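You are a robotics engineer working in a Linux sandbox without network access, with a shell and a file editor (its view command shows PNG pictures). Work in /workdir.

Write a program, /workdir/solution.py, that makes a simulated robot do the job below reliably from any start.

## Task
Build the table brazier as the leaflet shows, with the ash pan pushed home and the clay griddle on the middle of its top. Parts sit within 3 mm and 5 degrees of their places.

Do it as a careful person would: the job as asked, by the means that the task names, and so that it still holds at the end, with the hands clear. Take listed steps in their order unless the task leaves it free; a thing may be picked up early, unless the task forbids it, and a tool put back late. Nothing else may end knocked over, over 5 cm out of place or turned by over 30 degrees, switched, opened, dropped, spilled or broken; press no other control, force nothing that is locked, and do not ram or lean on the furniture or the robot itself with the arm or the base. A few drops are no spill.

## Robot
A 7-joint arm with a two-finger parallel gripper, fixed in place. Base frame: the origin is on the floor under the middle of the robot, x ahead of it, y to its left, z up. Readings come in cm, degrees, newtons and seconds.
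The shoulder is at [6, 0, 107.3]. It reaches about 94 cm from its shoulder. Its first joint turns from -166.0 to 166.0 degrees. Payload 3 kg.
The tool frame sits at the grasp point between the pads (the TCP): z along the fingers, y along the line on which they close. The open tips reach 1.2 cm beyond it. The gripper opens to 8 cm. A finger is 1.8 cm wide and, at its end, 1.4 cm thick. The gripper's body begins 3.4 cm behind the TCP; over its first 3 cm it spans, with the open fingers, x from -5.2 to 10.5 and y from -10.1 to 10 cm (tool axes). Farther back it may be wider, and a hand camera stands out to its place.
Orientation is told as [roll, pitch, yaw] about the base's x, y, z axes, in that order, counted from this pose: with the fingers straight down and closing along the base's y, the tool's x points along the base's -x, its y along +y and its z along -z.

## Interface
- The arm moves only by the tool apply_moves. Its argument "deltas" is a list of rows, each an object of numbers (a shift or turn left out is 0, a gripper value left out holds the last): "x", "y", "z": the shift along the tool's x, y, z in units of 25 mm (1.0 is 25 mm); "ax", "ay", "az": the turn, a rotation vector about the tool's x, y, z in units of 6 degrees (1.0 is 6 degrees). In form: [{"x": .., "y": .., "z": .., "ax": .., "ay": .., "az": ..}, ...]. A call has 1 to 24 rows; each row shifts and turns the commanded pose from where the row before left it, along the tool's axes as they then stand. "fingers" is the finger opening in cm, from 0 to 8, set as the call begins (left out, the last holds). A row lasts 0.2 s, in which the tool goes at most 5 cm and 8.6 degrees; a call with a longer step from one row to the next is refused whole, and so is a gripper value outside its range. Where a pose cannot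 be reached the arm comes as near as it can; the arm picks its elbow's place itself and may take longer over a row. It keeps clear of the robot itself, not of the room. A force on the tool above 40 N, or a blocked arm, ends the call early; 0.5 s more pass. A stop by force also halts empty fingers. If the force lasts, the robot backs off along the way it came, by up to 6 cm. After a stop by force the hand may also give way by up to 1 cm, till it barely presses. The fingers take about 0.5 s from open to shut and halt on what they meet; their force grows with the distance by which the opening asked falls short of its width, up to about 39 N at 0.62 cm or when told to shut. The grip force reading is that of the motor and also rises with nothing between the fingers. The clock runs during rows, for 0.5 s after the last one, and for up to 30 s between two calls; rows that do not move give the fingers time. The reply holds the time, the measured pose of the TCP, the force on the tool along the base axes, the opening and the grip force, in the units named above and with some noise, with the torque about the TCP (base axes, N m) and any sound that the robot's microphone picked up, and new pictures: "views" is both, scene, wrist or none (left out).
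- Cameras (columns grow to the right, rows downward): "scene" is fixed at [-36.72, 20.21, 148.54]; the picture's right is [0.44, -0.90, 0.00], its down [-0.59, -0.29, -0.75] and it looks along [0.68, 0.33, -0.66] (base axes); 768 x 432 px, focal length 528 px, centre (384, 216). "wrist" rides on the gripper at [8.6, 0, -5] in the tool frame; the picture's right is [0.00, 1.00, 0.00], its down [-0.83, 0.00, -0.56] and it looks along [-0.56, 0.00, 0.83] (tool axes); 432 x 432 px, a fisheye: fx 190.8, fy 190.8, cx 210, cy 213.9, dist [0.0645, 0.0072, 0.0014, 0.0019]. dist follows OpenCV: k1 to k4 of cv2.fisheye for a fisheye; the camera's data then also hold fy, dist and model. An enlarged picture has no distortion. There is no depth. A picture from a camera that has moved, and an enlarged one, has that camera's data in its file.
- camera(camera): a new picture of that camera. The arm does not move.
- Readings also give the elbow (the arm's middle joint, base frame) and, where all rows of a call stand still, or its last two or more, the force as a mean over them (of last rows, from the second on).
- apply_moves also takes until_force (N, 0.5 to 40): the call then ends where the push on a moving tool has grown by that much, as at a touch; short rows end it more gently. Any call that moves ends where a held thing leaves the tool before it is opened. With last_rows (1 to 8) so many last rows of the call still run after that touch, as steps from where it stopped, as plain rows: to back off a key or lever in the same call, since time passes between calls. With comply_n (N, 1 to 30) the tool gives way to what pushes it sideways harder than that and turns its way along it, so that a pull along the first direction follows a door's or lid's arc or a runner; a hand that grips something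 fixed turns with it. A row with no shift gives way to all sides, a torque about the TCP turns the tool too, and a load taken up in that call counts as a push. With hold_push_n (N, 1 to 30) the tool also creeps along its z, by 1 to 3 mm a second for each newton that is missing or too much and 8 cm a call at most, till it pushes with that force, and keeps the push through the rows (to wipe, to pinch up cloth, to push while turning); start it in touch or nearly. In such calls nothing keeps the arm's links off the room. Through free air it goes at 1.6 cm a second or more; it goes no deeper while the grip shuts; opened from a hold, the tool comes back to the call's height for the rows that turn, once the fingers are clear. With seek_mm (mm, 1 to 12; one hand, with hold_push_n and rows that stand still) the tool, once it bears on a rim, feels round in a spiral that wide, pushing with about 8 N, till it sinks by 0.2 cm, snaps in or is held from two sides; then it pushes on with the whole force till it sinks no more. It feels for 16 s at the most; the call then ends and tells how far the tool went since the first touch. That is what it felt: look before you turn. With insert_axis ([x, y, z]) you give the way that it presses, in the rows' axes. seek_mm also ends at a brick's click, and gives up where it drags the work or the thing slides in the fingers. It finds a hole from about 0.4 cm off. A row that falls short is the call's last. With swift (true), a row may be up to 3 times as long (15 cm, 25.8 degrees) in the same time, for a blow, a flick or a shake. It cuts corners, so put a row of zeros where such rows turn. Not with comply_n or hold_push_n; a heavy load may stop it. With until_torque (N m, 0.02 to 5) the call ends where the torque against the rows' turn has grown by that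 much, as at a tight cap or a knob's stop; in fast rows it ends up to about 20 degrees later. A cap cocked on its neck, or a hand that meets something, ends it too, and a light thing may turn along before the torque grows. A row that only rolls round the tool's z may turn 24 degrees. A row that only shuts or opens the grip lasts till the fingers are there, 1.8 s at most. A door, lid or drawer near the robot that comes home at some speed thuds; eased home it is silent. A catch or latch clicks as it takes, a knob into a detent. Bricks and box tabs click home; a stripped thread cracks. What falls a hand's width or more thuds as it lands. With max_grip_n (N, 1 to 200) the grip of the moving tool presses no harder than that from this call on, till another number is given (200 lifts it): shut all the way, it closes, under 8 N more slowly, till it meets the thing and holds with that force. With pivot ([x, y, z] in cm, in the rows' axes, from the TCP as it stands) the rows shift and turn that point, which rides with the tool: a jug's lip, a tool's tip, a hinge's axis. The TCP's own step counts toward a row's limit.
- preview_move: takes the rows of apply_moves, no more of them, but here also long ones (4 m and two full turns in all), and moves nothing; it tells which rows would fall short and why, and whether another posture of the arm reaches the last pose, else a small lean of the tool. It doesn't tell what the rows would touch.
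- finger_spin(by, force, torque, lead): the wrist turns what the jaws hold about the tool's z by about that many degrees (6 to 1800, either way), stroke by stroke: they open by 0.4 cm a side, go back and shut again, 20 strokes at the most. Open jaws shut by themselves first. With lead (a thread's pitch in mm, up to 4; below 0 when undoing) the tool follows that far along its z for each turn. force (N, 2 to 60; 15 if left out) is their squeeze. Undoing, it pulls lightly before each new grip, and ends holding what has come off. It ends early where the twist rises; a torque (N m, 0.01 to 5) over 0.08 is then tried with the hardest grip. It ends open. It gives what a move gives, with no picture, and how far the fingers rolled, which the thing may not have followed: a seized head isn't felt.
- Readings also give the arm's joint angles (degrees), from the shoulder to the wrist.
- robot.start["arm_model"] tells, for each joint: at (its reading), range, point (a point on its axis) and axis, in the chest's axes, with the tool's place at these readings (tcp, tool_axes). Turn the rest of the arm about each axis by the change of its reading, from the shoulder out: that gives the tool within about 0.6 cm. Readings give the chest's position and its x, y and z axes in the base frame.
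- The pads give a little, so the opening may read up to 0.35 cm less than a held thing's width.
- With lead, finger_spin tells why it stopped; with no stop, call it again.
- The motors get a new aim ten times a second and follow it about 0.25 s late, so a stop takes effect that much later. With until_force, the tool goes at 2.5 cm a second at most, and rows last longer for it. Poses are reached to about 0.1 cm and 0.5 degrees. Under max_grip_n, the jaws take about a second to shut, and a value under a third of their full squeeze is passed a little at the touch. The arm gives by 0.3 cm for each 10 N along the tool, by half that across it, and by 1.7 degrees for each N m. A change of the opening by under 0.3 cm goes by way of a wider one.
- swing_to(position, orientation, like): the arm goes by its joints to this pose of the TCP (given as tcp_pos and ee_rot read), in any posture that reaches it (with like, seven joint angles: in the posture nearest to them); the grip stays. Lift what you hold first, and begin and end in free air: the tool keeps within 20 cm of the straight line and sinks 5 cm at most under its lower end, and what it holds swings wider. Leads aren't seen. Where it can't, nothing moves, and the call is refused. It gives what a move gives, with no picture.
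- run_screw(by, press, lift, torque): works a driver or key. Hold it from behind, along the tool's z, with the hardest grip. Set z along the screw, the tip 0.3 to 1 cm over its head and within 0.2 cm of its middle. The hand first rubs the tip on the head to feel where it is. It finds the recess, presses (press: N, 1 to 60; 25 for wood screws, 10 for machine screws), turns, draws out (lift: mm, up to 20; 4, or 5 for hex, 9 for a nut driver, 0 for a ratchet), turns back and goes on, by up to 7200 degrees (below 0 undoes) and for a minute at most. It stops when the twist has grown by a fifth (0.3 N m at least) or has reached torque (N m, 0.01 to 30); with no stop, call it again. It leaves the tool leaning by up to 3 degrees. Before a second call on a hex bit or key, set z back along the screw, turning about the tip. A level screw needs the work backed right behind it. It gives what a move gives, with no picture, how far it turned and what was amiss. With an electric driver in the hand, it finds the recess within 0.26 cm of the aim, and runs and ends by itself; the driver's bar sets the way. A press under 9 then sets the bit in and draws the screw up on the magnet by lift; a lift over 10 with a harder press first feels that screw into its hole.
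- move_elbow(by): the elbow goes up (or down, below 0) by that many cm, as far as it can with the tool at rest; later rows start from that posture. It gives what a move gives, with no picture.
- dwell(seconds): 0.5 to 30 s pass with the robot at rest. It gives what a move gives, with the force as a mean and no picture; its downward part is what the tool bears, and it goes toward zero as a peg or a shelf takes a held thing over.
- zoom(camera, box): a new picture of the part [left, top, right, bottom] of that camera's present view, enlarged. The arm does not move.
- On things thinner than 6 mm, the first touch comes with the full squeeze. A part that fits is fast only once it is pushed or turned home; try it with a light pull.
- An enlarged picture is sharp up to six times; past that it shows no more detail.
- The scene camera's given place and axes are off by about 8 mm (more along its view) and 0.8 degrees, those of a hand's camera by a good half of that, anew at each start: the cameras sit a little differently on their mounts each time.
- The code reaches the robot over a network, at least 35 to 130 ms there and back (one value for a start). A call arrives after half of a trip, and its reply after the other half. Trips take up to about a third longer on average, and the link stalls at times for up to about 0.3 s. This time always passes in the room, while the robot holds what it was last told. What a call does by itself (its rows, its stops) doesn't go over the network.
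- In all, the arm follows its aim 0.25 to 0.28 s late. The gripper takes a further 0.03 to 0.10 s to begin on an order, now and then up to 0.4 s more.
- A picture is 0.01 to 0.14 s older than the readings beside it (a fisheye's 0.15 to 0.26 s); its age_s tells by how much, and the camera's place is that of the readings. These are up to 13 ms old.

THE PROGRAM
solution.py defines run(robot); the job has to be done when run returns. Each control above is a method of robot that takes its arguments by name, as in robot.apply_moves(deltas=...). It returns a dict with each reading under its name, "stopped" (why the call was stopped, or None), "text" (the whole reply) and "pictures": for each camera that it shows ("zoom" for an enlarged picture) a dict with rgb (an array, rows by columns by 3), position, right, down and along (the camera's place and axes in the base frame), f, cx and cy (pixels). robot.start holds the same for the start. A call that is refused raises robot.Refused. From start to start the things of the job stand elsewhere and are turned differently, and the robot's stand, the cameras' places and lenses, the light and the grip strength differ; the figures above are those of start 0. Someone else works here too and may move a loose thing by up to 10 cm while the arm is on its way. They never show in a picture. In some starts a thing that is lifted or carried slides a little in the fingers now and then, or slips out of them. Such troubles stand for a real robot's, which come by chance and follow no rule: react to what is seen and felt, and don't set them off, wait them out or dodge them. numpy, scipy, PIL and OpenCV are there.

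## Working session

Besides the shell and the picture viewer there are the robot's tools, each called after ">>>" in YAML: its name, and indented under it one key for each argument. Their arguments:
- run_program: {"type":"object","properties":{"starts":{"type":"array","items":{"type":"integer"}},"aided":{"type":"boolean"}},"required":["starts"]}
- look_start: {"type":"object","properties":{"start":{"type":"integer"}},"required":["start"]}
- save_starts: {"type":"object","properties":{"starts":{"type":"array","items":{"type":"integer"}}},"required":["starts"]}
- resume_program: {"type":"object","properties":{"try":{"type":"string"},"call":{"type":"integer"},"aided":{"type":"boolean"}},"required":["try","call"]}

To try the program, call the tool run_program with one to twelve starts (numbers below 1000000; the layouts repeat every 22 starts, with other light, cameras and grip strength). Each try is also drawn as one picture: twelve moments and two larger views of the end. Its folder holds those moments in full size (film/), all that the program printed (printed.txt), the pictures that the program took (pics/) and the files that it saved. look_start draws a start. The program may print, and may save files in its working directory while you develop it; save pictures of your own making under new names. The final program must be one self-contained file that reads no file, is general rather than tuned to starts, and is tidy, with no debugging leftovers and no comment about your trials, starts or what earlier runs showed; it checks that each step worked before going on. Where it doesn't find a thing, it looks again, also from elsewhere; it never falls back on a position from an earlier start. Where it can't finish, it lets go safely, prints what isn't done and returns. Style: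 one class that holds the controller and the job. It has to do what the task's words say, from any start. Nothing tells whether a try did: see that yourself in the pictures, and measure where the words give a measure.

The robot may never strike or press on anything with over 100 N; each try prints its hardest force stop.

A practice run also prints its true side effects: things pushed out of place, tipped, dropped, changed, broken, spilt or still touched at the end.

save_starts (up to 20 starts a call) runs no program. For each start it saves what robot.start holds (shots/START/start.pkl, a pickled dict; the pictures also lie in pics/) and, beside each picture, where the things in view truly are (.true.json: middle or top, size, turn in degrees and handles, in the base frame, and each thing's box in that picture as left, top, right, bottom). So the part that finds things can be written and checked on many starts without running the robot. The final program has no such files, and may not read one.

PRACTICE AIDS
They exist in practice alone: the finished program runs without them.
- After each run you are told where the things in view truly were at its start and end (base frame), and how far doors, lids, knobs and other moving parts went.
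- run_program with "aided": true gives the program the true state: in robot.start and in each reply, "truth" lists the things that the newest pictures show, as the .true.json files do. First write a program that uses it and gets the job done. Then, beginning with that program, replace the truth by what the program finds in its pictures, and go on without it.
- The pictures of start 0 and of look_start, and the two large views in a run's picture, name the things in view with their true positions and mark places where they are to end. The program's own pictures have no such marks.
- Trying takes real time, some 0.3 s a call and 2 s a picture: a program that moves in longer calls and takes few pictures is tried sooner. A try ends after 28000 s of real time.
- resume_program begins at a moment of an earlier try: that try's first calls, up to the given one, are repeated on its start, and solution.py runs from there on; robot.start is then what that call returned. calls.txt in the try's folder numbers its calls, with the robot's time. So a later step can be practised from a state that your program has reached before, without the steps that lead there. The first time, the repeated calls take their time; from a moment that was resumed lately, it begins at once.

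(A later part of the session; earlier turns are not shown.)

View /workdir/work/m1.png

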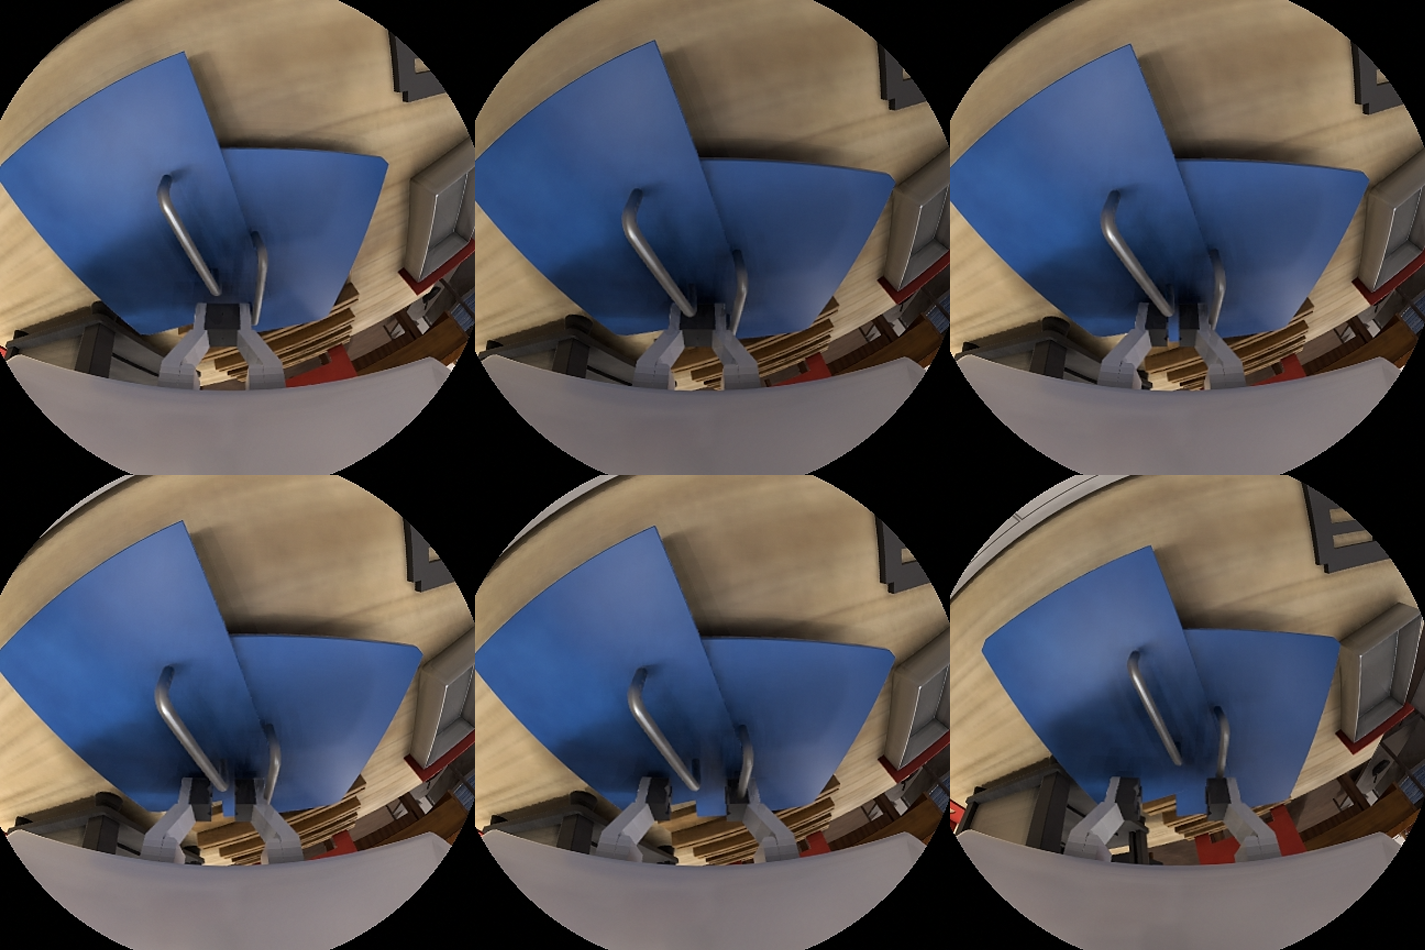

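```bash
cd /workdir/src; wc -l *; cat a_head* c_parts* g_plan*
```

```text
    76 a_head.py
    69 b_shape.py
   118 c_parts.py
   316 d_vision.py
   111 e_arm.py
   273 f_find.py
   239 g_plan.py
   177 h_move.py
   229 i_look.py
   118 j_plan.py
   218 k_handle.py
   101 l_job.py
  2045 total
"""Builds the table brazier.

Every part is found by fitting its shape to the hand camera's pictures, once on the
table and once more in the fingers, and is then brought home under force control.
Lengths are in cm, angles in degrees, poses are 4 x 4 matrices in the robot's frame.
"""
from itertools import compress, product
from types import SimpleNamespace as Record

import cv2
import numpy as np
from numpy.linalg import inv as inverse
from scipy import ndimage
from scipy.spatial import KDTree
from scipy.spatial.transform import Rotation

X, Y, Z = np.eye(3)


# ---------------------------------------------------------------- poses

def shift(x=0.0, y=0.0, z=0.0):
    pose = np.eye(4)
    pose[:3, 3] = x, y, z
    return pose


def turn(axis, degrees):
    pose = np.eye(4)
    pose[:3, :3] = cv2.Rodrigues(np.radians(degrees) * np.asarray(axis, float))[0]
    return pose


def nudge(step):
    """The pose of a shift (cm) and a rotation vector (radians)."""
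    pose = shift(*step[:3])
    pose[:3, :3] = cv2.Rodrigues(np.array(step[3:], float))[0]
    return pose


def carry(pose, points):
    return np.asarray(points, float) @ pose[:3, :3].T + pose[:3, 3]


def rotation_vector(matrix):
    return Rotation.from_matrix(matrix[:3, :3]).as_rotvec()


def gap(a, b):
    """Distance and angle between two poses."""
    between = inverse(a) @ b
    return np.linalg.norm(between[:3, 3]), np.degrees(np.linalg.norm(rotation_vector(between)))


def aside(a, b):
    """How far the one pose is from lying straight above the other; a turn counts at 6 cm from its axis."""
    return np.linalg.norm(a[:2, 3] - b[:2, 3]) + gap(a, b)[1] / 10


def heading(vector):
    return np.degrees(np.arctan2(vector[1], vector[0]))


def slant(vector):
    """Angle between a unit vector and straight up."""
    return np.degrees(np.arccos(np.clip(vector[2], -1, 1)))


def wrap(degrees):
    return (degrees + 180) % 360 - 180


def unit(vector):
    return vector / np.maximum(np.linalg.norm(vector, axis=-1, keepdims=True), 1e-9)


# ---------------------------------------------------------------- the kit

FLOOR, POST_TOP, PIN_TOP = 1.8, 10.9, 11.9     # heights on the base, from the table
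GROOVE = 6.6                                   # from the base's middle to a wall's plane
WALL_HEIGHT, LEDGE = 9.0, 3.8                  # from a wall's lower edge
SHEET = 0.12                                   # half a wall's thickness
HANDLE_OUT, HANDLE_UP = 1.7, 6.8
RACK_FLOOR, RACK_TOP, RACK_SLOTS = 0.8, 2.2, (-6.0, -2.75, 0.45, 5.05)
FRAME_HEIGHT = 2.1
WALL_WEIGHT = 2.3                              # newtons, of the heaviest
UPRIGHT = turn(X, 90)
QUARTERS = [turn(Z, angle) for angle in (0, 90, 180, 270)]


def fourfold(corner):
    return [tuple(carry(quarter, (*point, 0))[:2]) for quarter in QUARTERS for point in corner]


def rounded_square(half, radius):
    return fourfold(circle(half - radius, half - radius, radius, 8)[:3])


def base_shape():
    """Origin on the table amid the posts; the apron points along -y."""
    plate = rounded_square(7.8, 0.8)
    plate[9:9] = [(-5, -7.8), (-5, -10.5), (5, -10.5), (5, -7.8)]
    solids = [prism(plate, 1.2, FLOOR - 0.02, IRON, blocks=[(-7.8, 7.8, -7.8, 7.8), (-5, 5, -10.5, -7.8)])]
    for quarter in QUARTERS:
        solids += [block(5.8, 7.39, 5.8, 7.39, FLOOR, POST_TOP - 0.01, IRON, place=quarter, ends=(1,)),
                   prism(circle(6.95, 6.95, 0.3, 12), POST_TOP, PIN_TOP - 0.12, ANY, place=quarter, ends=(1,))]
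    return shape(*solids)


def wall_shape(tint, notch=False, handle=False):
    """Origin amid the lower edge, z up, y towards the outside. Bare steel mirrors, so its top edge shines."""
    plate = [(6, 0), (6.3, 0.6), (6.3, WALL_HEIGHT), (-6.3, WALL_HEIGHT), (-6.3, 0.6), (-6, 0)]
    blocks = None
    if notch:
        plate += [(-4.3, 0), (-4.3, 3), (4.3, 3), (4.3, 0)]
        blocks = [(-6.3, 6.3, 3, WALL_HEIGHT), (-6.3, -4.3, 0, 3), (4.3, 6.3, 0, 3)]
    solids = [prism(plate, -SHEET, SHEET, tint, place=UPRIGHT, blocks=blocks)]
    if tint == ANY:
        solids.append(block(-6.3, 6.3, -SHEET, SHEET, WALL_HEIGHT + 0.002, WALL_HEIGHT + 0.004, SHINE))
    if handle:
        rod = circle(0, 0, 0.17, 12)
        solids += [block(-4, 4, -1.5, -0.1, LEDGE - 0.25, LEDGE, tint),
                   prism(rod, -2.1, 2.1, METAL, place=shift(0, HANDLE_OUT, HANDLE_UP) @ turn(Y, 90), ends=())]
        solids += [prism(rod, 0.1, 1.3, METAL, place=shift(x, 0, HANDLE_UP) @ turn(X, -90), ends=())
                   for x in (-2.5, 2.5)]
    return shape(*solids)


def cornered(wall):
    """A wall with the short edges across its corners: all that tells how it sits when it is seen edge on."""
    def across(z, faces, shade):
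        edges = [[(side * 6.3, y, z), (side * 6.3, y + 0.01, z), *(unit(np.array(pair, float)) * (side, 1, 1))]
                 for side in (1, -1) for y in np.linspace(-0.03, 0.02, 8) for pair in faces]
        return Record(edges=np.array(edges), tint=shade, boxes=[(4 * Z, 4 * Z)])
    corners = shape(across(WALL_HEIGHT, [(X, Z), (X, -Z)], ANY), across(0.6, [(5 * X + Z, 2 * X - Z)], wall.tints[0]))
    return joined(wall, corners, np.eye(4))


def pan_shape():
    """Origin under the middle of the front plate's back; the tray lies along +y."""
    return shape(block(-3.98, 3.98, 0, 12.03, 0, 2.32, METAL), block(-4.8, 4.8, -0.22, 0, 0, 3.4, RED),
                 block(-0.65, 0.65, -2.72, -0.22, 0.5, 2.48, BROWN))


def grate_shape():
    """The fin stands along x."""
    slots = [rectangle(x - 0.4, x + 0.4, y, y + 4.2) for x in np.arange(-3, 4) * 1.5 for y in (-5, 0.8)]
    return shape(prism(fourfold([(6.3, 5.65), (5.65, 5.65), (5.65, 6.3)]), 0, 0.4, IRON, holes=slots),
                 block(-1.3, 1.3, -0.48, 0.48, 0.4, 3, IRON, ends=(1,)), spacing=0.4)


def frame_shape():
    holes = [rounded_square(5.2, 0.3)] + [circle(x, y, 0.4, 12) for x, y in fourfold([(6.95, 6.95)])]
    bands = [(-7.8, 7.8, 5.2, 7.8), (-7.8, 7.8, -7.8, -5.2), (5.2, 7.8, -5.2, 5.2), (-7.8, -5.2, -5.2, 5.2)]
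    return shape(prism(rounded_square(7.8, 0.5), 0, 0.3, RED, holes=holes, blocks=bands),
                 *[block(5.32, 7.68, -0.28, 0.28, 0.3, FRAME_HEIGHT - 0.03, RED, place=quarter, ends=(1,))
                   for quarter in QUARTERS])


def griddle_shape():
    """The lugs stand on the x axis."""
    dish = [(-x, x, -y, y) for x, y in ((8.0, 2.1), (7.1, 4.2), (5.8, 5.8), (4.2, 7.1), (2.1, 8.0))]
    rim = prism(circle(0, 0, 8.3, 90), 1.25, 1.28, CLAY, blocks=dish)
    rim.boxes.append(((-5.2, -5.2, 0), (5.2, 5.2, 1.2)))
    return shape(rim, *[block(7.25, 8.1, -1.5, 1.5, 1.3, 2.95, CLAY, place=half, ends=(1,)) for half in QUARTERS[::2]])


def rack_shape():
    ribs = [block(-7.46, 7.46, y + side - 0.28, y + side + 0.28, RACK_FLOOR, RACK_TOP, ANY, ends=(1,))
            for y in RACK_SLOTS for side in (-0.48, 0.48)]
    return shape(block(-7.5, 7.5, -8, 8, 0, RACK_FLOOR, ANY), *ribs, spacing=0.6)


def leaflet_shape():
    """Origin amid the lower edge; the board lies in the x-y plane and faces +z."""
    return shape(block(-21, 21, 0, 30, -0.3, 0, PAPER), spacing=1.0)


def table_shape():
    """Origin on the front edge, which alone is drawn; y points inwards."""
    front = Record(edges=np.array([[(-45, 0, 0), (45, 0, 0), -Y, Z]], float), tint=ANY, boxes=[((-99, 0, -75), (99, 199, 0))])
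    return shape(front, spacing=1.0)


SHAPES = {"base": base_shape(), "pierced wall": wall_shape(ANY), "handle wall": wall_shape(BLUE, handle=True),
          "draught wall": wall_shape(RED, notch=True), "ash pan": pan_shape(), "grate": grate_shape(),
          "pot frame": frame_shape(), "griddle": griddle_shape(), "rack": rack_shape(),
          "leaflet": leaflet_shape(), "table": table_shape()}
FALLEN = {**SHAPES, "pierced wall": wall_shape(METAL)}
HOLES = np.array([(1.4 * column, 0, z) for z in (5.5, 7.0) for column in range(-3, 4)])
VENTS = shape(*[prism(circle(x, z, 0.28, 8)[::-1], -SHEET, SHEET, ANY, place=UPRIGHT) for x, _, z in HOLES])
LEAFLET = shift(3, 20.3, 0.45) @ turn(X, 60.6)      # where it leans, seen from the base




# ---------------------------------------------------------------- grips and places

PAD = 0.3                                      # from the TCP to the middle of the pads
SWING = 30                                     # the hand's angle to the normal of a wall that hangs by its handle
PAN_SHORT = 5.5                                # how far from home the pan is put down, to be pushed
LEANS = [(sign * tilt, 0) for tilt in (5, 10, 20, 30, 45) for sign in (1, -1)] + [(0, 0), (0, -15), (0, 15)]
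SCOOPS = ((0, 1.4), (0, 2.6), (15, 3), (30, 5), (30, 8), (45, 8), (60, 8))      # angle and opening
WALL_PLACES = {side: turn(Z, angle) @ shift(0, GROOVE, FLOOR)
               for side, angle in (("back", 0), ("left", 90), ("front", 180), ("right", -90))}
PLACES = {"pierced wall": WALL_PLACES["back"], "draught wall": WALL_PLACES["front"],
          "ash pan": shift(0, -GROOVE - 0.1, FLOOR), "grate": shift(z=FLOOR + LEDGE),
          "pot frame": shift(z=POST_TOP), "griddle": shift(z=POST_TOP + FRAME_HEIGHT)}
STEPS = [("pierced wall", WALL_PLACES["back"]), ("handle wall", WALL_PLACES["right"]),
         ("handle wall", WALL_PLACES["left"])] + list(PLACES.items())[1:]
ENTRIES = {"pierced wall": POST_TOP - FLOOR, "draught wall": POST_TOP - FLOOR, "handle wall": POST_TOP - FLOOR,
           "grate": POST_TOP - FLOOR - LEDGE, "pot frame": PIN_TOP - POST_TOP, "griddle": 0.0}
SYMMETRY = {"pierced wall": QUARTERS[::2], "draught wall": QUARTERS[::2], "handle wall": QUARTERS[:1],
            "ash pan": QUARTERS[:1], "grate": QUARTERS[::2], "pot frame": QUARTERS, "griddle": QUARTERS[::2]}


def pinch(x, y, floor, yaw, tilt, width, spare, cost=0.0, frame=np.eye(4)):
    """A grip whose finger tips end just above `floor`. At yaw 0 it closes along the part's y.

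    The open hand comes to `pose`, from above or for the last `run_in` cm along its fingers. It then feels
    `feel` cm deeper, or goes through the poses of `scoop`, and shuts. Lifted, it holds the part in `carried`.
    The part hangs by `hang` on its way, and is let go `short` cm above its place.
    """
    lean = np.radians(abs(tilt))
    height = floor + (TIP - PAD) * np.cos(lean) + 0.9 * np.sin(lean)
    pose = frame @ shift(x, y, height) @ turn(Z, yaw) @ DOWN @ turn(Y, tilt) @ shift(z=-PAD)
    play = (0.4, 0.06, 0.3, 0.15, 4, 0.3) if width < 0.5 else (0.4, 0.15, 0.4, 3, 6, 1.5)
    return Record(pose=pose, carried=pose, run_in=0, feel=0, scoop=[], rise=[], hang=np.eye(4), short=0, width=width,
                  opening=width + spare, release=width + spare, cost=cost + abs(tilt) / 60, play=play)


def approach(grip, pose):
    """The tool poses by which the open hand comes to its grip on a part that has this pose."""
    goal = pose @ grip.pose
    near = goal @ shift(z=-grip.run_in) if grip.run_in else shift(z=2.5) @ goal
    return [shift(z=3.5) @ near, near, goal]


def roomy(grips, item):
    """Those of the grips in which the hand's body keeps clear of the part itself."""
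    return [grip for grip in grips if clearance(blocks_at(grip.carried, HAND), blocks_at(np.eye(4), item.part.boxes)) > 0.3]


def by_the_handle(item, yaw, tilt, steep, back):
    """A grip on the ends of a lying wall's handle.

    Lifted, the wall swings down till it meets the finger tips. Lest it pry itself out there, the hand turns
    along with it till it is this steep, drawing back for room. Upright, its weight would turn it again, so it
    is kept hanging aslant until the grooves hold its lower edge.
    """
    def swung(degrees):
        return shift(0, 0.85, HANDLE_UP) @ turn(X, -degrees) @ shift(0, -0.85, -HANDLE_UP)

    def risen(share):
        sunk = lowest(blocks_of([item])) - lowest(blocks_at(item.pose @ swung(share * whole), item.part.boxes))
        offset = sunk * Z + share * back * (np.cross(item.pose[:3, 0], Z) + 0.4 * Z)
        return shift(*offset @ item.pose[:3, :3]) @ swung(max(share * whole - swing, 0)) @ grip.pose

    grip = pinch(0, 0, 0, yaw, 0, 5.4, 1.4, (abs(tilt - 16) + 2 * (60 - steep) + back) / 50)
    tips = shift(0, SHEET + 0.17 + 0.9 * abs(np.sin(np.radians(tilt))), HANDLE_UP - 0.1)
    grip.pose = tips @ turn(X, -90 - tilt) @ turn(Z, yaw) @ DOWN @ shift(z=-TIP)
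    whole = max(steep - 90 + slant(item.pose[:3, 2]), 0)
    swing = min(SWING + tilt, whole)
    grip.carried, grip.hang = swung(-swing) @ grip.pose, turn(X, 13)
    grip.rise = [risen(share) for share in np.linspace(0, 1, 8)[1:]]
    return grip


def scooping(grip, edge, span, upper, angle, opening):
    """The grip, made by putting one open finger under an edge and raising the wall by this angle about the far one."""
    def raised(degrees):
        return edge @ shift(z=-span) @ turn(X, -upper * degrees) @ shift(z=span) @ inverse(edge)

    last = raised(angle) @ grip.carried
    rises = np.linspace(0, max(angle - np.degrees(np.arcsin((opening / 2 - SHEET) / span)), 0), 4)
    track = np.array([carry(raised(rise), edge[:3, 3]) for rise in rises])
    scoop = [shift(*point - track[-1]) @ last for point in track] if angle else []
    start = shift(*-0.4 * upper * raised(angle)[:3, 1]) @ scoop[0] if angle else last
    return Record(**{**vars(grip), "pose": start, "scoop": scoop, "run_in": 2.4, "opening": opening,
                     "cost": grip.cost + angle / 120 + 0.3 * (opening < 2)})


def by_the_rim(item):
    """Grips on the top and side edges of a fallen wall. Held by its side, it slides the last way down its grooves."""
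    edges = [(shift(x, 0, WALL_HEIGHT), WALL_HEIGHT, (0, 25, -25), abs(x) / 12) for x in (0, 2.4, -2.4, 4.7, -4.7)]
    edges += [(shift(6.3 * side, 0, z) @ turn(Y, 90 * side), 12.6, (0, 25, -25, 50, -50), 0.6 + (8 - z) / 4)
              for side in (1, -1) for z in (7.8, 6, 4)]
    grips = []
    for edge, span, tilts, cost in edges:
        for grip in roomy([pinch(0, 0, -1.85, yaw, tilt, 0.2, 1.1, cost, edge) for yaw in (0, 180) for tilt in tilts], item):
            if span > WALL_HEIGHT:
                grip.short = PIN_TOP + 0.4 - FLOOR - lowest(blocks_at(grip.carried, hand_boxes(1.3)[len(HAND):]))
            grips += [scooping(grip, edge, span, np.sign(item.pose[2, 1]), angle, opening) for angle, opening in SCOOPS
                      if grip.short < 7.6 and (not angle or lies(item)) and (angle < 20 or not grip.short or lies_flat(item))]
    return grips


def by_the_notch(item):
    """Grips from the notch to the top edge of a draught wall that lies flat."""
    flat = shift(z=6) @ turn(X, -90 * np.sign(item.pose[2, 1]))
    grips = [pinch(x, 0, 0.35, yaw, 0, 6.0, 1.4, abs(x) / 8, flat) for x in (0, 2.5, -2.5) for yaw in (0, 180)]
    return [Record(**{**vars(grip), "feel": 0.8}) for grip in grips]


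def grips_for(item):
    """The ways to hold a part as it rests."""
    if item.kind.endswith("wall"):
        grips = by_the_rim(item) if item.fallen else []
        if item.kind == "handle wall" and lies(item) and item.pose[2, 1] > 0.5:
            grips += [by_the_handle(item, yaw, tilt, steep, back) for yaw in (90, -90) for tilt in range(-32, 33, 8)
                      for steep, back in ((60, 0), (60, 2.5), (42, 0))]
        elif not item.fallen:
            depths = (1.85,) if item.kind == "handle wall" else (3.5, 2.5, 1.7)
            grips += roomy([pinch(0, 0, WALL_HEIGHT - depth, yaw, tilt, 0.2, 1.1, (3.5 - depth) / 2)
                            for depth in depths for yaw in (0, 180) for tilt in range(-30, 31, 10)], item)
        return grips
    if item.kind == "ash pan":
        return [pinch(0, -1.6, 0.45, yaw, tilt, 1.3, 2.0) for yaw in (90, -90) for tilt in range(-42, 43, 7)]
    if item.kind == "grate":
        return [pinch(0, 0, 1.5, yaw, tilt, 2.6 if yaw % 180 else 0.96, 2.0, 0.2 * (yaw % 180 > 0))
                for yaw in (0, 90, 180, 270) for tilt in (0, -5, 5, -15, 15, -25, 25, -35, 35, -45, 45)]
    if item.kind == "pot frame":
        return [pinch(6.5, 0, 0.5, yaw, tilt, 2.36, 1.8, frame=quarter)
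                for quarter in QUARTERS for yaw in (90, -90) for tilt in (-15, 0, 15)]
    return [pinch(7.68, 0, 1.45, yaw, tilt, 0.85, 1.8, frame=half)
            for half in QUARTERS[::2] for yaw in (90, -90) for tilt in (-15, 0, 15)]


def presses_for(item, away, facing):
    """Tool poses in which the shut fingers bear on a part, to slide it. `away` points from the robot."""
    if item.kind == "handle wall" and item.pose[2, 1] > 0:
        spots = [(carry(item.pose, (0, HANDLE_OUT, HANDLE_UP)) + 0.2 * Z, None)]
        spots += [(carry(item.pose, (x, SHEET, z)), item.pose[:3, 1]) for x, z in ((0, 4.2), (-3.6, 4.8), (3.6, 4.8))]
    elif item.kind == "grate":
        spots = [(carry(item.pose, 3 * Z), None), (carry(item.pose, 0.4 * Z) - 4.8 * away, Z)]
    else:
        up = np.sign(item.pose[2, 1])
        spots = [(carry(item.pose, (x, up * SHEET, z)), up * item.pose[:3, 1]) for x, z in ((0, 5.3), (-2.5, 5.3), (2.5, 5.3))]
    corners = np.array([(x, y, TIP) for x in (-0.9, 0.9) for y in (-1.4, 1.4)])
    presses = []
    for (number, (spot, normal)), yaw, (tilt, roll) in product(enumerate(spots), range(0, 360, 15), LEANS):
        pose = turn(Z, facing + yaw) @ DOWN @ turn(Y, tilt) @ turn(X, roll)
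        tips = carry(pose, corners)
        depth = tips @ (Z if normal is None else normal)
        pose[:3, 3] = spot - tips[depth < depth.min() + 0.05].mean(0)
        if clearance(blocks_at(shift(z=0.5) @ pose, hand_boxes(0)), blocks_of([item])) > 0.3:
            presses.append(bearing(pose, 0.3 * min(number, 1) + (abs(tilt) + 2 * abs(roll)) / 90))
    return presses


def bearing(pose, cost, way=None):
    """A pose of the shut fingers to slide a part from: on it, or beside it if they are to push it this way."""
    return Record(pose=pose, way=way, run_in=0, scoop=[], rise=[], opening=0, cost=cost)


def shoves_for(item, way):
    """Tool poses from which the shut fingers push a leaning wall lengthwise."""
    points, shoves = points_of(item), []
    for drop, yaw, lean in product((0.6, 1.2, 1.8, 2.6, 3.4), (0, 90, 180, 270), (0, 20, 40)):
        band = points[np.abs(points[:, 2] - points[:, 2].max() + drop) < 0.3]
        for spot, off in product(band[np.argsort(band @ way)[:1]], (0, 0.5, -0.5)):
            pose = turn(Z, heading(way)) @ turn(Y, -lean) @ turn(Z, yaw) @ DOWN
            pose[:3, 3] = spot + off * np.cross(Z, way) + (TIP - 0.9) * Z
            blocks = lambda back: blocks_at(shift(*-back * way) @ pose, hand_boxes(0))
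            back = next((back for back in np.arange(0.8, 4, 0.2) if clearance(blocks(back), blocks_of([item])) > 0.5), None)
            if back and clearance(blocks(back - 1.2)[len(HAND):], blocks_of([item])) < -0.2:
                shoves.append(bearing(shift(*-back * way) @ pose, abs(drop - 2.6) / 6 + lean / 90 + abs(off) / 2, way))
    return shoves


def pushes():
    """Tool poses, seen from the ash pan, in which the shut fingers' edge bears on the end of its knob."""
    return [shift(0, -2.72, 1.7) @ turn(X, lean) @ turn(Z, 90 * side) @ DOWN @ shift(0.9 * side, 0, -TIP)
            for lean in range(25, 61, 5) for side in (1, -1)]


def trials(kind):
    """Shifts to try one by one where a part bears on a rim instead of going in."""
    if kind.endswith("wall"):
        return [shift(x, y) for x, y in ((0, 0.05), (0, 0.2), (0, 0.1), (0.25, 0.2), (-0.25, 0.2), (0, 0.38), (0, -0.1),
                                         (0.45, 0.2), (-0.45, 0.2), (0, 0.2))]
    rings = [shift(x, y) for radius in (0.13, 0.27) for x, y in circle(0, 0, radius, 6)]
    return [np.eye(4)] * 2 + rings


def way_home(kind, goal, short=0):
    """The poses through which a part comes to its place, or this far above it, from a start in free air."""
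    if kind == "ash pan":
        return [goal @ shift(0, -y, 0.3) for y in (12.8, 9, PAN_SHORT)]
    return [shift(z=max(z * (ENTRIES[kind] + 1.2), short)) @ goal for z in (1, 0.5, 0)]


def between(start, goal, length, angle):
    """Even steps from one pose to another, none longer than these."""
    distance, turned = gap(start, goal)
    count = int(max(distance / length, turned / angle)) + 1
    step = inverse(start) @ goal
    whole = np.r_[step[:3, 3], rotation_vector(step)]
    return [start @ nudge(whole * (n + 1) / count) for n in range(count)]


def steadied(poses):
    """The poses, turned so that their lean changes evenly from the first one's to the last one's."""
    axes = np.cross(unit(np.linspace(poses[0][2, :3], poses[-1][2, :3], len(poses))), [pose[2, :3] for pose in poses])
    return [pose @ turn(unit(axis), np.degrees(np.arcsin(np.linalg.norm(axis)))) for pose, axis in zip(poses, axes)]


def lengths(poses):
    """How far along a chain each of its poses lies."""
    return np.r_[0, np.cumsum([distance for distance, _ in map(gap, poses, poses[1:])])]


def paced(poses, length, angle):
    """Steps of an even size along a chain of poses, with a soft start and end."""
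    sizes = [max(distance / length, turned / angle, 1e-6) for distance, turned in map(gap, poses, poses[1:])]
    marks = np.r_[0, np.cumsum(sizes)]
    speeds = np.ones(int(marks[-1]) + 2)
    speeds[[0, -1]] = 0.5
    steps = []
    for mark in np.cumsum(speeds) / speeds.sum() * marks[-1]:
        n = min(np.searchsorted(marks, mark, side="right") - 1, len(sizes) - 1)
        step = inverse(poses[n]) @ poses[n + 1]
        steps.append(poses[n] @ nudge(np.r_[step[:3, 3], rotation_vector(step)] * (mark - marks[n]) / sizes[n]))
    return steps


def blocks_of(things):
    return np.concatenate([blocks_at(item.pose, item.part.boxes) for item in things] + [np.zeros((0, 5, 3))])


def footprint(things):
    """The outline round all these things: the part of the table that is known to be there."""
    return cv2.convexHull(np.concatenate([points_of(item)[:, :2] for item in things]).astype(np.float32))
```

```bash
cd /workdir/src; cat k_handle* l_job*
```

```text
    # ------------------------------------------------------------ handling

    def come_to(self, item, grip, views):
        """Brings the hand above its place at an item, and looks once more. Gives the rest of the way."""
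        self.travel(approach(grip, item.pose)[0], fingers=float(grip.opening))
        if not self.remeasure(item, views + self.look(points_of(item))):
            raise RuntimeError(f"the {item.kind} is no longer where it was")
        self.attempts.append(item.pose @ grip.pose)
        return approach(grip, item.pose)[1:]

    def take(self, item, grip, views):
        """Grips an item and lifts it clear."""
        near, goal = self.come_to(item, grip, views)
        free = self.glide(near, until_force=6) and self.step(goal[:3, 3] - self.tool()[:3, 3], 0.4, until_force=5)
        if not free and gap(self.tool(), goal)[0] > 0.35:
            raise RuntimeError(f"the hand met something on the way to the {item.kind}")
        if grip.feel:
            self.glide(goal @ shift(z=grip.feel), 0.1, until_force=3)
        if grip.scoop:
            goal, self.dropped = item.pose @ grip.scoop[-1], item
            self.send(paced([self.tool()] + [item.pose @ pose for pose in grip.scoop], 0.3, 3), until_force=10)
            for opening in np.arange(grip.opening - 1.2, 0.6, -1.2):
                self.rest(fingers=float(opening))
        self.rest(4, fingers=0.0)
        if not max(0.3 * grip.width, grip.width - 0.5) < self.reply["grip_width"] < grip.width + 0.3:
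            raise RuntimeError(f"the fingers did not get the {item.kind}")
        off = inverse(goal) @ self.tool()
        kept = np.r_[off[:3, 3], rotation_vector(off)] * (1, 0, 1, 0, 1, 0)
        height = ENTRIES[item.kind] + 1.2 if self.on_base(item) else 3
        rise = [item.pose @ pose for pose in grip.rise]
        unsure = item.fallen or grip.width > 0.5
        become(item, thing(item.kind, item.pose))
        self.held, self.dropped, item.grip, item.source = item, None, grip, self.tool()
        item.in_hand = inverse(grip.carried @ nudge(kept))
        risen = not rise or self.send(paced([self.tool()] + rise, 0.4, 3), until_force=15)
        if not (risen and self.step(height * Z, 0.5, until_force=15)):
            raise RuntimeError(f"the {item.kind} did not come free")
        self.rest(3)
        if item.kind.endswith("wall") and -self.reply["ft_force"][2] > WALL_WEIGHT + 1:
            raise RuntimeError(f"something came up with the {item.kind}")
        if unsure:
            self.sight(over_base=False)

    def on_base(self, item):
        return np.abs(carry(inverse(self.base.pose), middle(item))[:2]).max() < 7.5

    def servo(self, pose, tolerance=0.045):
        """Brings the held item to a pose, correcting until its lowest points are there."""
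        item = self.held
        points = item.part.points[item.part.points[:, 2] < item.part.points[:, 2].min() + 0.05]
        slack = tolerance * np.array([3 if item.kind.endswith("wall") else 1, 1, 3])
        for attempt in range(7):
            error = (carry(inverse(pose) @ item.pose, points) - points).mean(0)
            if gap(pose, item.pose)[1] > 0.35 + 0.05 * attempt:
                self.glide(pose @ inverse(item.in_hand), 0.4, until_force=6)
            elif np.any(np.abs(error) > slack):
                self.step(-pose[:3, :3] @ np.where(np.abs(error) > 0.2, error, 0.65 * error), 0.4, until_force=6)
            else:
                break

    def sweep(self, way):
        """Draws the held wall across the tops of the posts, bearing on them lightly. Tells whether it sank in."""
        item, rim = self.held, self.held.pose[2, 3]
        for _ in range(4):
            self.bear([shift(*length * way) @ self.tool() for length in (0.04, 0.08, 0.12)], 2)
            if item.pose[2, 3] < rim - 0.16:
                return True
        return False

    def enter(self, place):
        """Brings the held item's lower edge in between the posts or over the pins, feeling for the way."""
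        item = self.held
        wall, aslant = item.kind.endswith("wall"), gap(item.grip.hang, np.eye(4))[1] > 1
        first, enough = 0.4 if aslant else 0.65, 1.4 if wall else 0.42

        def depth():
            return mouth[2, 3] - item.pose[2, 3]

        for number, offset in enumerate(trials(item.kind)):
            if wall or number < 2 or number % 3 == 0:
                self.sight()
            mouth = shift(z=ENTRIES[item.kind]) @ self.base.pose @ place
            self.servo(shift(z=0.4) @ mouth @ offset @ item.grip.hang)
            self.step((depth() - first) * Z, 0.08, until_force=3)
            if wall and depth() < first - 0.2 and self.sweep(-mouth[:3, 1]) and depth() < first:
                self.step((depth() - first) * Z, 0.08, until_force=3)
            for force in (4, 6, 8) if aslant and depth() > 0.2 else ():
                upright = shift(*item.pose[:3, 3] - mouth[:3, 3] - 0.3 * Z) @ mouth
                poses = [pose @ inverse(item.in_hand) for pose in between(item.pose, upright, 0.1, 1.5)]
                if self.send(poses, until_force=force):
                    break
            for _ in range(3):
                if wall and 0.15 < depth() < enough and not self.step((depth() - enough - 0.2) * Z, 0.15, until_force=4):
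                    self.bear([self.tool()] * 4, 4, comply_n=1.5)
            if depth() > enough:
                return
            self.step(max(depth() + 0.45, 0.8) * Z)
        raise RuntimeError(f"the {item.kind} does not go in")

    def feed(self, place):
        """Brings the held ash pan through the notch and in between the rails, trying to either side if it catches."""
        item = self.held
        self.sight()
        start, _, inside = way_home(item.kind, self.base.pose @ place)

        def short():
            return (inside - item.pose)[:3, 3] @ inside[:3, 1]

        for x in (0, 0, 0.15, -0.15, 0.3, -0.3):
            self.servo(start @ shift(x), 0.06)
            if self.step(short() * inside[:3, 1], 0.3, until_force=5):
                return
            start = inside @ shift(y=-short() - 0.5)
        raise RuntimeError("the ash pan does not go through the notch")

    def sink(self, level):
        """Lowers the held item till it rests. Tells whether it does so at about this height."""
        item, stalls = self.held, 0
        while stalls < 3:
            above = item.pose[2, 3] - level
            if above > 0.7 and not self.step(-(above - 0.45) * Z, 0.4, until_force=6):
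                self.rest(4, comply_n=1.5)
            elif not self.step(-(item.pose[2, 3] - level + 0.5) * Z, 0.1, until_force=4) and item.pose[2, 3] < level + 0.35:
                return True
            stalls += item.pose[2, 3] - level > above - 0.4 or item.pose[2, 3] < level
        return False

    def let_go(self):
        item, self.held = self.held, None
        self.rest(3, fingers=float(item.grip.release))
        back = self.tool() @ shift(z=-(2.2 if item.grip.short else 0.8))
        self.send([back] + between(back, shift(z=5) @ back, 1.5, 6), until_force=10)

    def fit_in(self, place):
        """Brings the held item to its place on the base and lets go."""
        item = self.held
        self.travel(way_home(item.kind, self.base.pose @ place)[0] @ item.grip.hang @ inverse(item.in_hand))
        if item.kind == "ash pan":
            self.feed(place)
            place = place @ shift(y=-PAN_SHORT)
        elif item.kind == "griddle":
            self.sight()
            self.servo(shift(z=0.5) @ self.base.pose @ place)
        else:
            self.enter(place)
        level = (self.base.pose @ place)[2, 3]
        if item.grip.short:
            self.step((level + item.grip.short - item.pose[2, 3]) * Z, 0.3, until_force=5)
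        rests = not item.grip.short and self.sink(level)
        if not rests and not item.kind.endswith("wall"):
            raise RuntimeError(f"the {item.kind} does not come to rest where it should")
        self.let_go()
        if item.pose[2, 3] < level + 1:
            item.pose, item.placed = self.base.pose @ place, True
        else:
            self.dropped = item

    def put_down(self, pose):
        """Sets the held item down on the table or on the rack."""
        item = self.held
        self.travel(shift(z=3) @ pose @ inverse(item.in_hand))
        self.sink(pose[2, 3])
        self.let_go()
        become(item, thing(item.kind, pose, item.kind.endswith("wall")))

    def put_back(self):
        """Lowers the held item where it was taken, or else where it is, till it touches, and lets go."""
        item = self.held
        try:
            if self.on_base(item):
                self.step(max(self.level() + PIN_TOP + 0.5 - item.pose[2, 3], 0) * Z, 0.5, until_force=15)
            self.travel(shift(z=4) @ item.source)
            self.servo(shift(z=4) @ item.source @ item.in_hand)
        except RuntimeError as mishap:
            print(mishap)
        if self.held:
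            self.step((self.level() - lowest(blocks_of([item])) - 0.3) * Z, 0.3, until_force=4)
            self.let_go()
            self.dropped = item

    def push_home(self, pan):
        """Pushes the ash pan in with the shut fingers until it stops."""
        home = self.base.pose @ PLACES[pan.kind]
        short = -carry(inverse(home), pan.pose[:3, 3])[1]
        chains = [[shift(z=z) @ home @ shift(y=-y) @ push for y, z in ((short + 1, 3), (short + 1, 0), (0, 0))]
                  for push in pushes()]
        above, start, end = chains[np.argmax(self.ease(chains, 0, blocks_of(self.others(pan))))]
        self.travel(above, fingers=0.0)
        if not self.glide(start, 0.8, until_force=6):
            raise RuntimeError("the hand met something on the way to the ash pan's knob")
        for _ in range(4):
            short = (end - self.tool())[:3, 3] @ home[:3, 1]
            if short < 0.9 or self.step(home[:3, 1] * (short - 0.8), 0.3, until_force=6):
                self.step(home[:3, 1] * 1.3, 0.08, until_force=4)
                break
        pan.pose = home @ shift(y=min(0, (self.tool() - end)[:3, 3] @ home[:3, 1]))
        self.step(-2 * home[:3, 1] + Z)

    def slide(self, item, press, offset, views):
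        """Slides an item with the shut fingers, bearing on it or pushing it from the side."""
        _, goal = self.come_to(item, Record(**{**vars(press), "pose": inverse(item.pose) @ press.pose}), views)
        if not self.glide(shift(z=0.6 * (press.way is None)) @ goal, 0.8, until_force=5):
            raise RuntimeError(f"the hand met something on the way to the {item.kind}")
        if press.way is not None:
            self.step(0.6 * press.way, 0.3, until_force=6)
        elif self.step(-(1.1 + 2.5 * item.fallen) * Z, 0.1, until_force=4) or self.tool()[2, 3] > goal[2, 3] + 0.4:
            raise RuntimeError(f"the fingers did not come to bear on the {item.kind}")
        start = self.tool()
        if press.way is None:
            self.bear([start] * 3, 7)
            self.bear(between(self.tool(), shift(*offset) @ self.tool(), 0.4, 6), 7)
        else:
            self.step(offset, 0.4, until_force=6)
        item.pose = shift(*(self.tool()[:2, 3] - start[:2, 3])) @ item.pose
        if press.way is not None:
            self.step(-0.7 * press.way)
        self.step(4 * Z, 1.0, until_force=10)

    # ------------------------------------------------------------ the job

    def offset(self, item, place):
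        """How far an item is from a place; sixteen degrees count for a centimetre."""
        goals = [thing(item.kind, self.base.pose @ place @ twin) for twin in SYMMETRY[item.kind]]
        return min(max(np.linalg.norm(middle(item) - middle(goal)), gap(goal.pose, item.pose)[1] / 16) for goal in goals)

    def at_home(self, item, place):
        return self.offset(item, place) < TOLERANCES.get(item.kind, 0.3)

    def slides(self, item):
        """The ways in which an item may be slid: pushed lengthwise as it leans (True) or borne on (False)."""
        if not item.kind.endswith("wall"):
            return [False] * (item.kind == "grate" and not self.on_base(item))
        handle_up = item.kind == "handle wall" and item.pose[2, 1] > 0.9
        return [True] * bool(item.fallen and abs(item.pose[2, 1]) < 0.985 and not handle_up) + [False] * bool(lies_flat(item))

    def advance(self, item, place, views):
        """Takes an item to its place, or else to where it can be taken from."""
        if item.kind == "ash pan" and item.placed:
            return self.push_home(item)
        goals = [place]
        if item.kind == "handle wall" and lies(item) and place is WALL_PLACES["right"]:
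            goals.append(WALL_PLACES["left"])
        options = [self.fittings(item, [goal]) for goal in goals]
        for need, sideways in ((0.7, False), (0.3, False), (0.3, True), (0.1, True))[item.fallen:]:
            usable = [[grip for grip in grips if grip.merit > need and (sideways or not grip.short)] for grips in options]
            for grips in filter(None, usable):
                grip = self.best_grip(item, grips, need)
                if grip:
                    self.take(item, grip, views)
                    return self.fit_in(grip.place)
            grips = sum(usable, [])
            for leans in self.slides(item) if grips else ():
                slide = self.slide_for(item, grips, need, leans)
                if slide:
                    return self.slide(item, *slide, views)
            stopover = grips and item.kind not in ("pierced wall", "handle wall") and self.stopover_for(item, grips, need)
            if stopover:
                self.take(item, stopover[0], views)
                return self.put_down(stopover[1])
        raise RuntimeError(f"the hand cannot get at the {item.kind}")

    def choose(self, kind):
        """The item of this kind to work on next: one that is begun, else the one that is easiest to take."""
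        def waiting():
            return [item for item in self.things if item.kind == kind]

        def trouble(item):
            merit = self.holds(item, [item.pose], grips_for(item)).max()
            return 2 * lies(item) - 4 * item.placed - np.clip(merit, -0.5, 1) + self.cover(item, item.pose) / 100

        if not waiting():
            self.survey([])
        return min(waiting(), key=trouble, default=None)

    def recover(self):
        """Frees the hand after a mishap."""
        if self.held:
            self.put_back()
        else:
            self.step(4 * Z, 0.8, until_force=10, fingers=min(8.0, self.reply["grip_width"] + 1.5))

    def install(self, kind, place):
        """Works until a part of this kind is seen to sit in its place. Tells whether it does."""
        upset = False
        for _ in range(14):
            try:
                if upset:
                    upset = False
                    self.recover()
                if self.dropped:
                    self.find_again()
                item = self.choose(kind)
                if item is None:
                    print(f"the {kind} is nowhere to be seen")
                    break
                views = self.locate(item, place)
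                if self.at_home(item, place):
                    self.base.part, self.things = joined(self.base.part, item.part, place), self.others(item)
                    self.done.append(kind)
                    return True
                self.advance(item, place, views)
            except (RuntimeError, self.robot.Refused) as mishap:
                print(mishap)
                upset = True
        return False

    def build(self):
        self.survey(self.calibrate())
        self.ground = footprint(self.things)
        while len(self.done) < len(STEPS) and self.install(*STEPS[len(self.done)]):
            pass
        if self.held:
            self.put_back()
        if len(self.done) < len(STEPS):
            print("Not done:", ", ".join(kind for kind, _ in STEPS[len(self.done):]))


def run(robot):
    Builder(robot).build()
```

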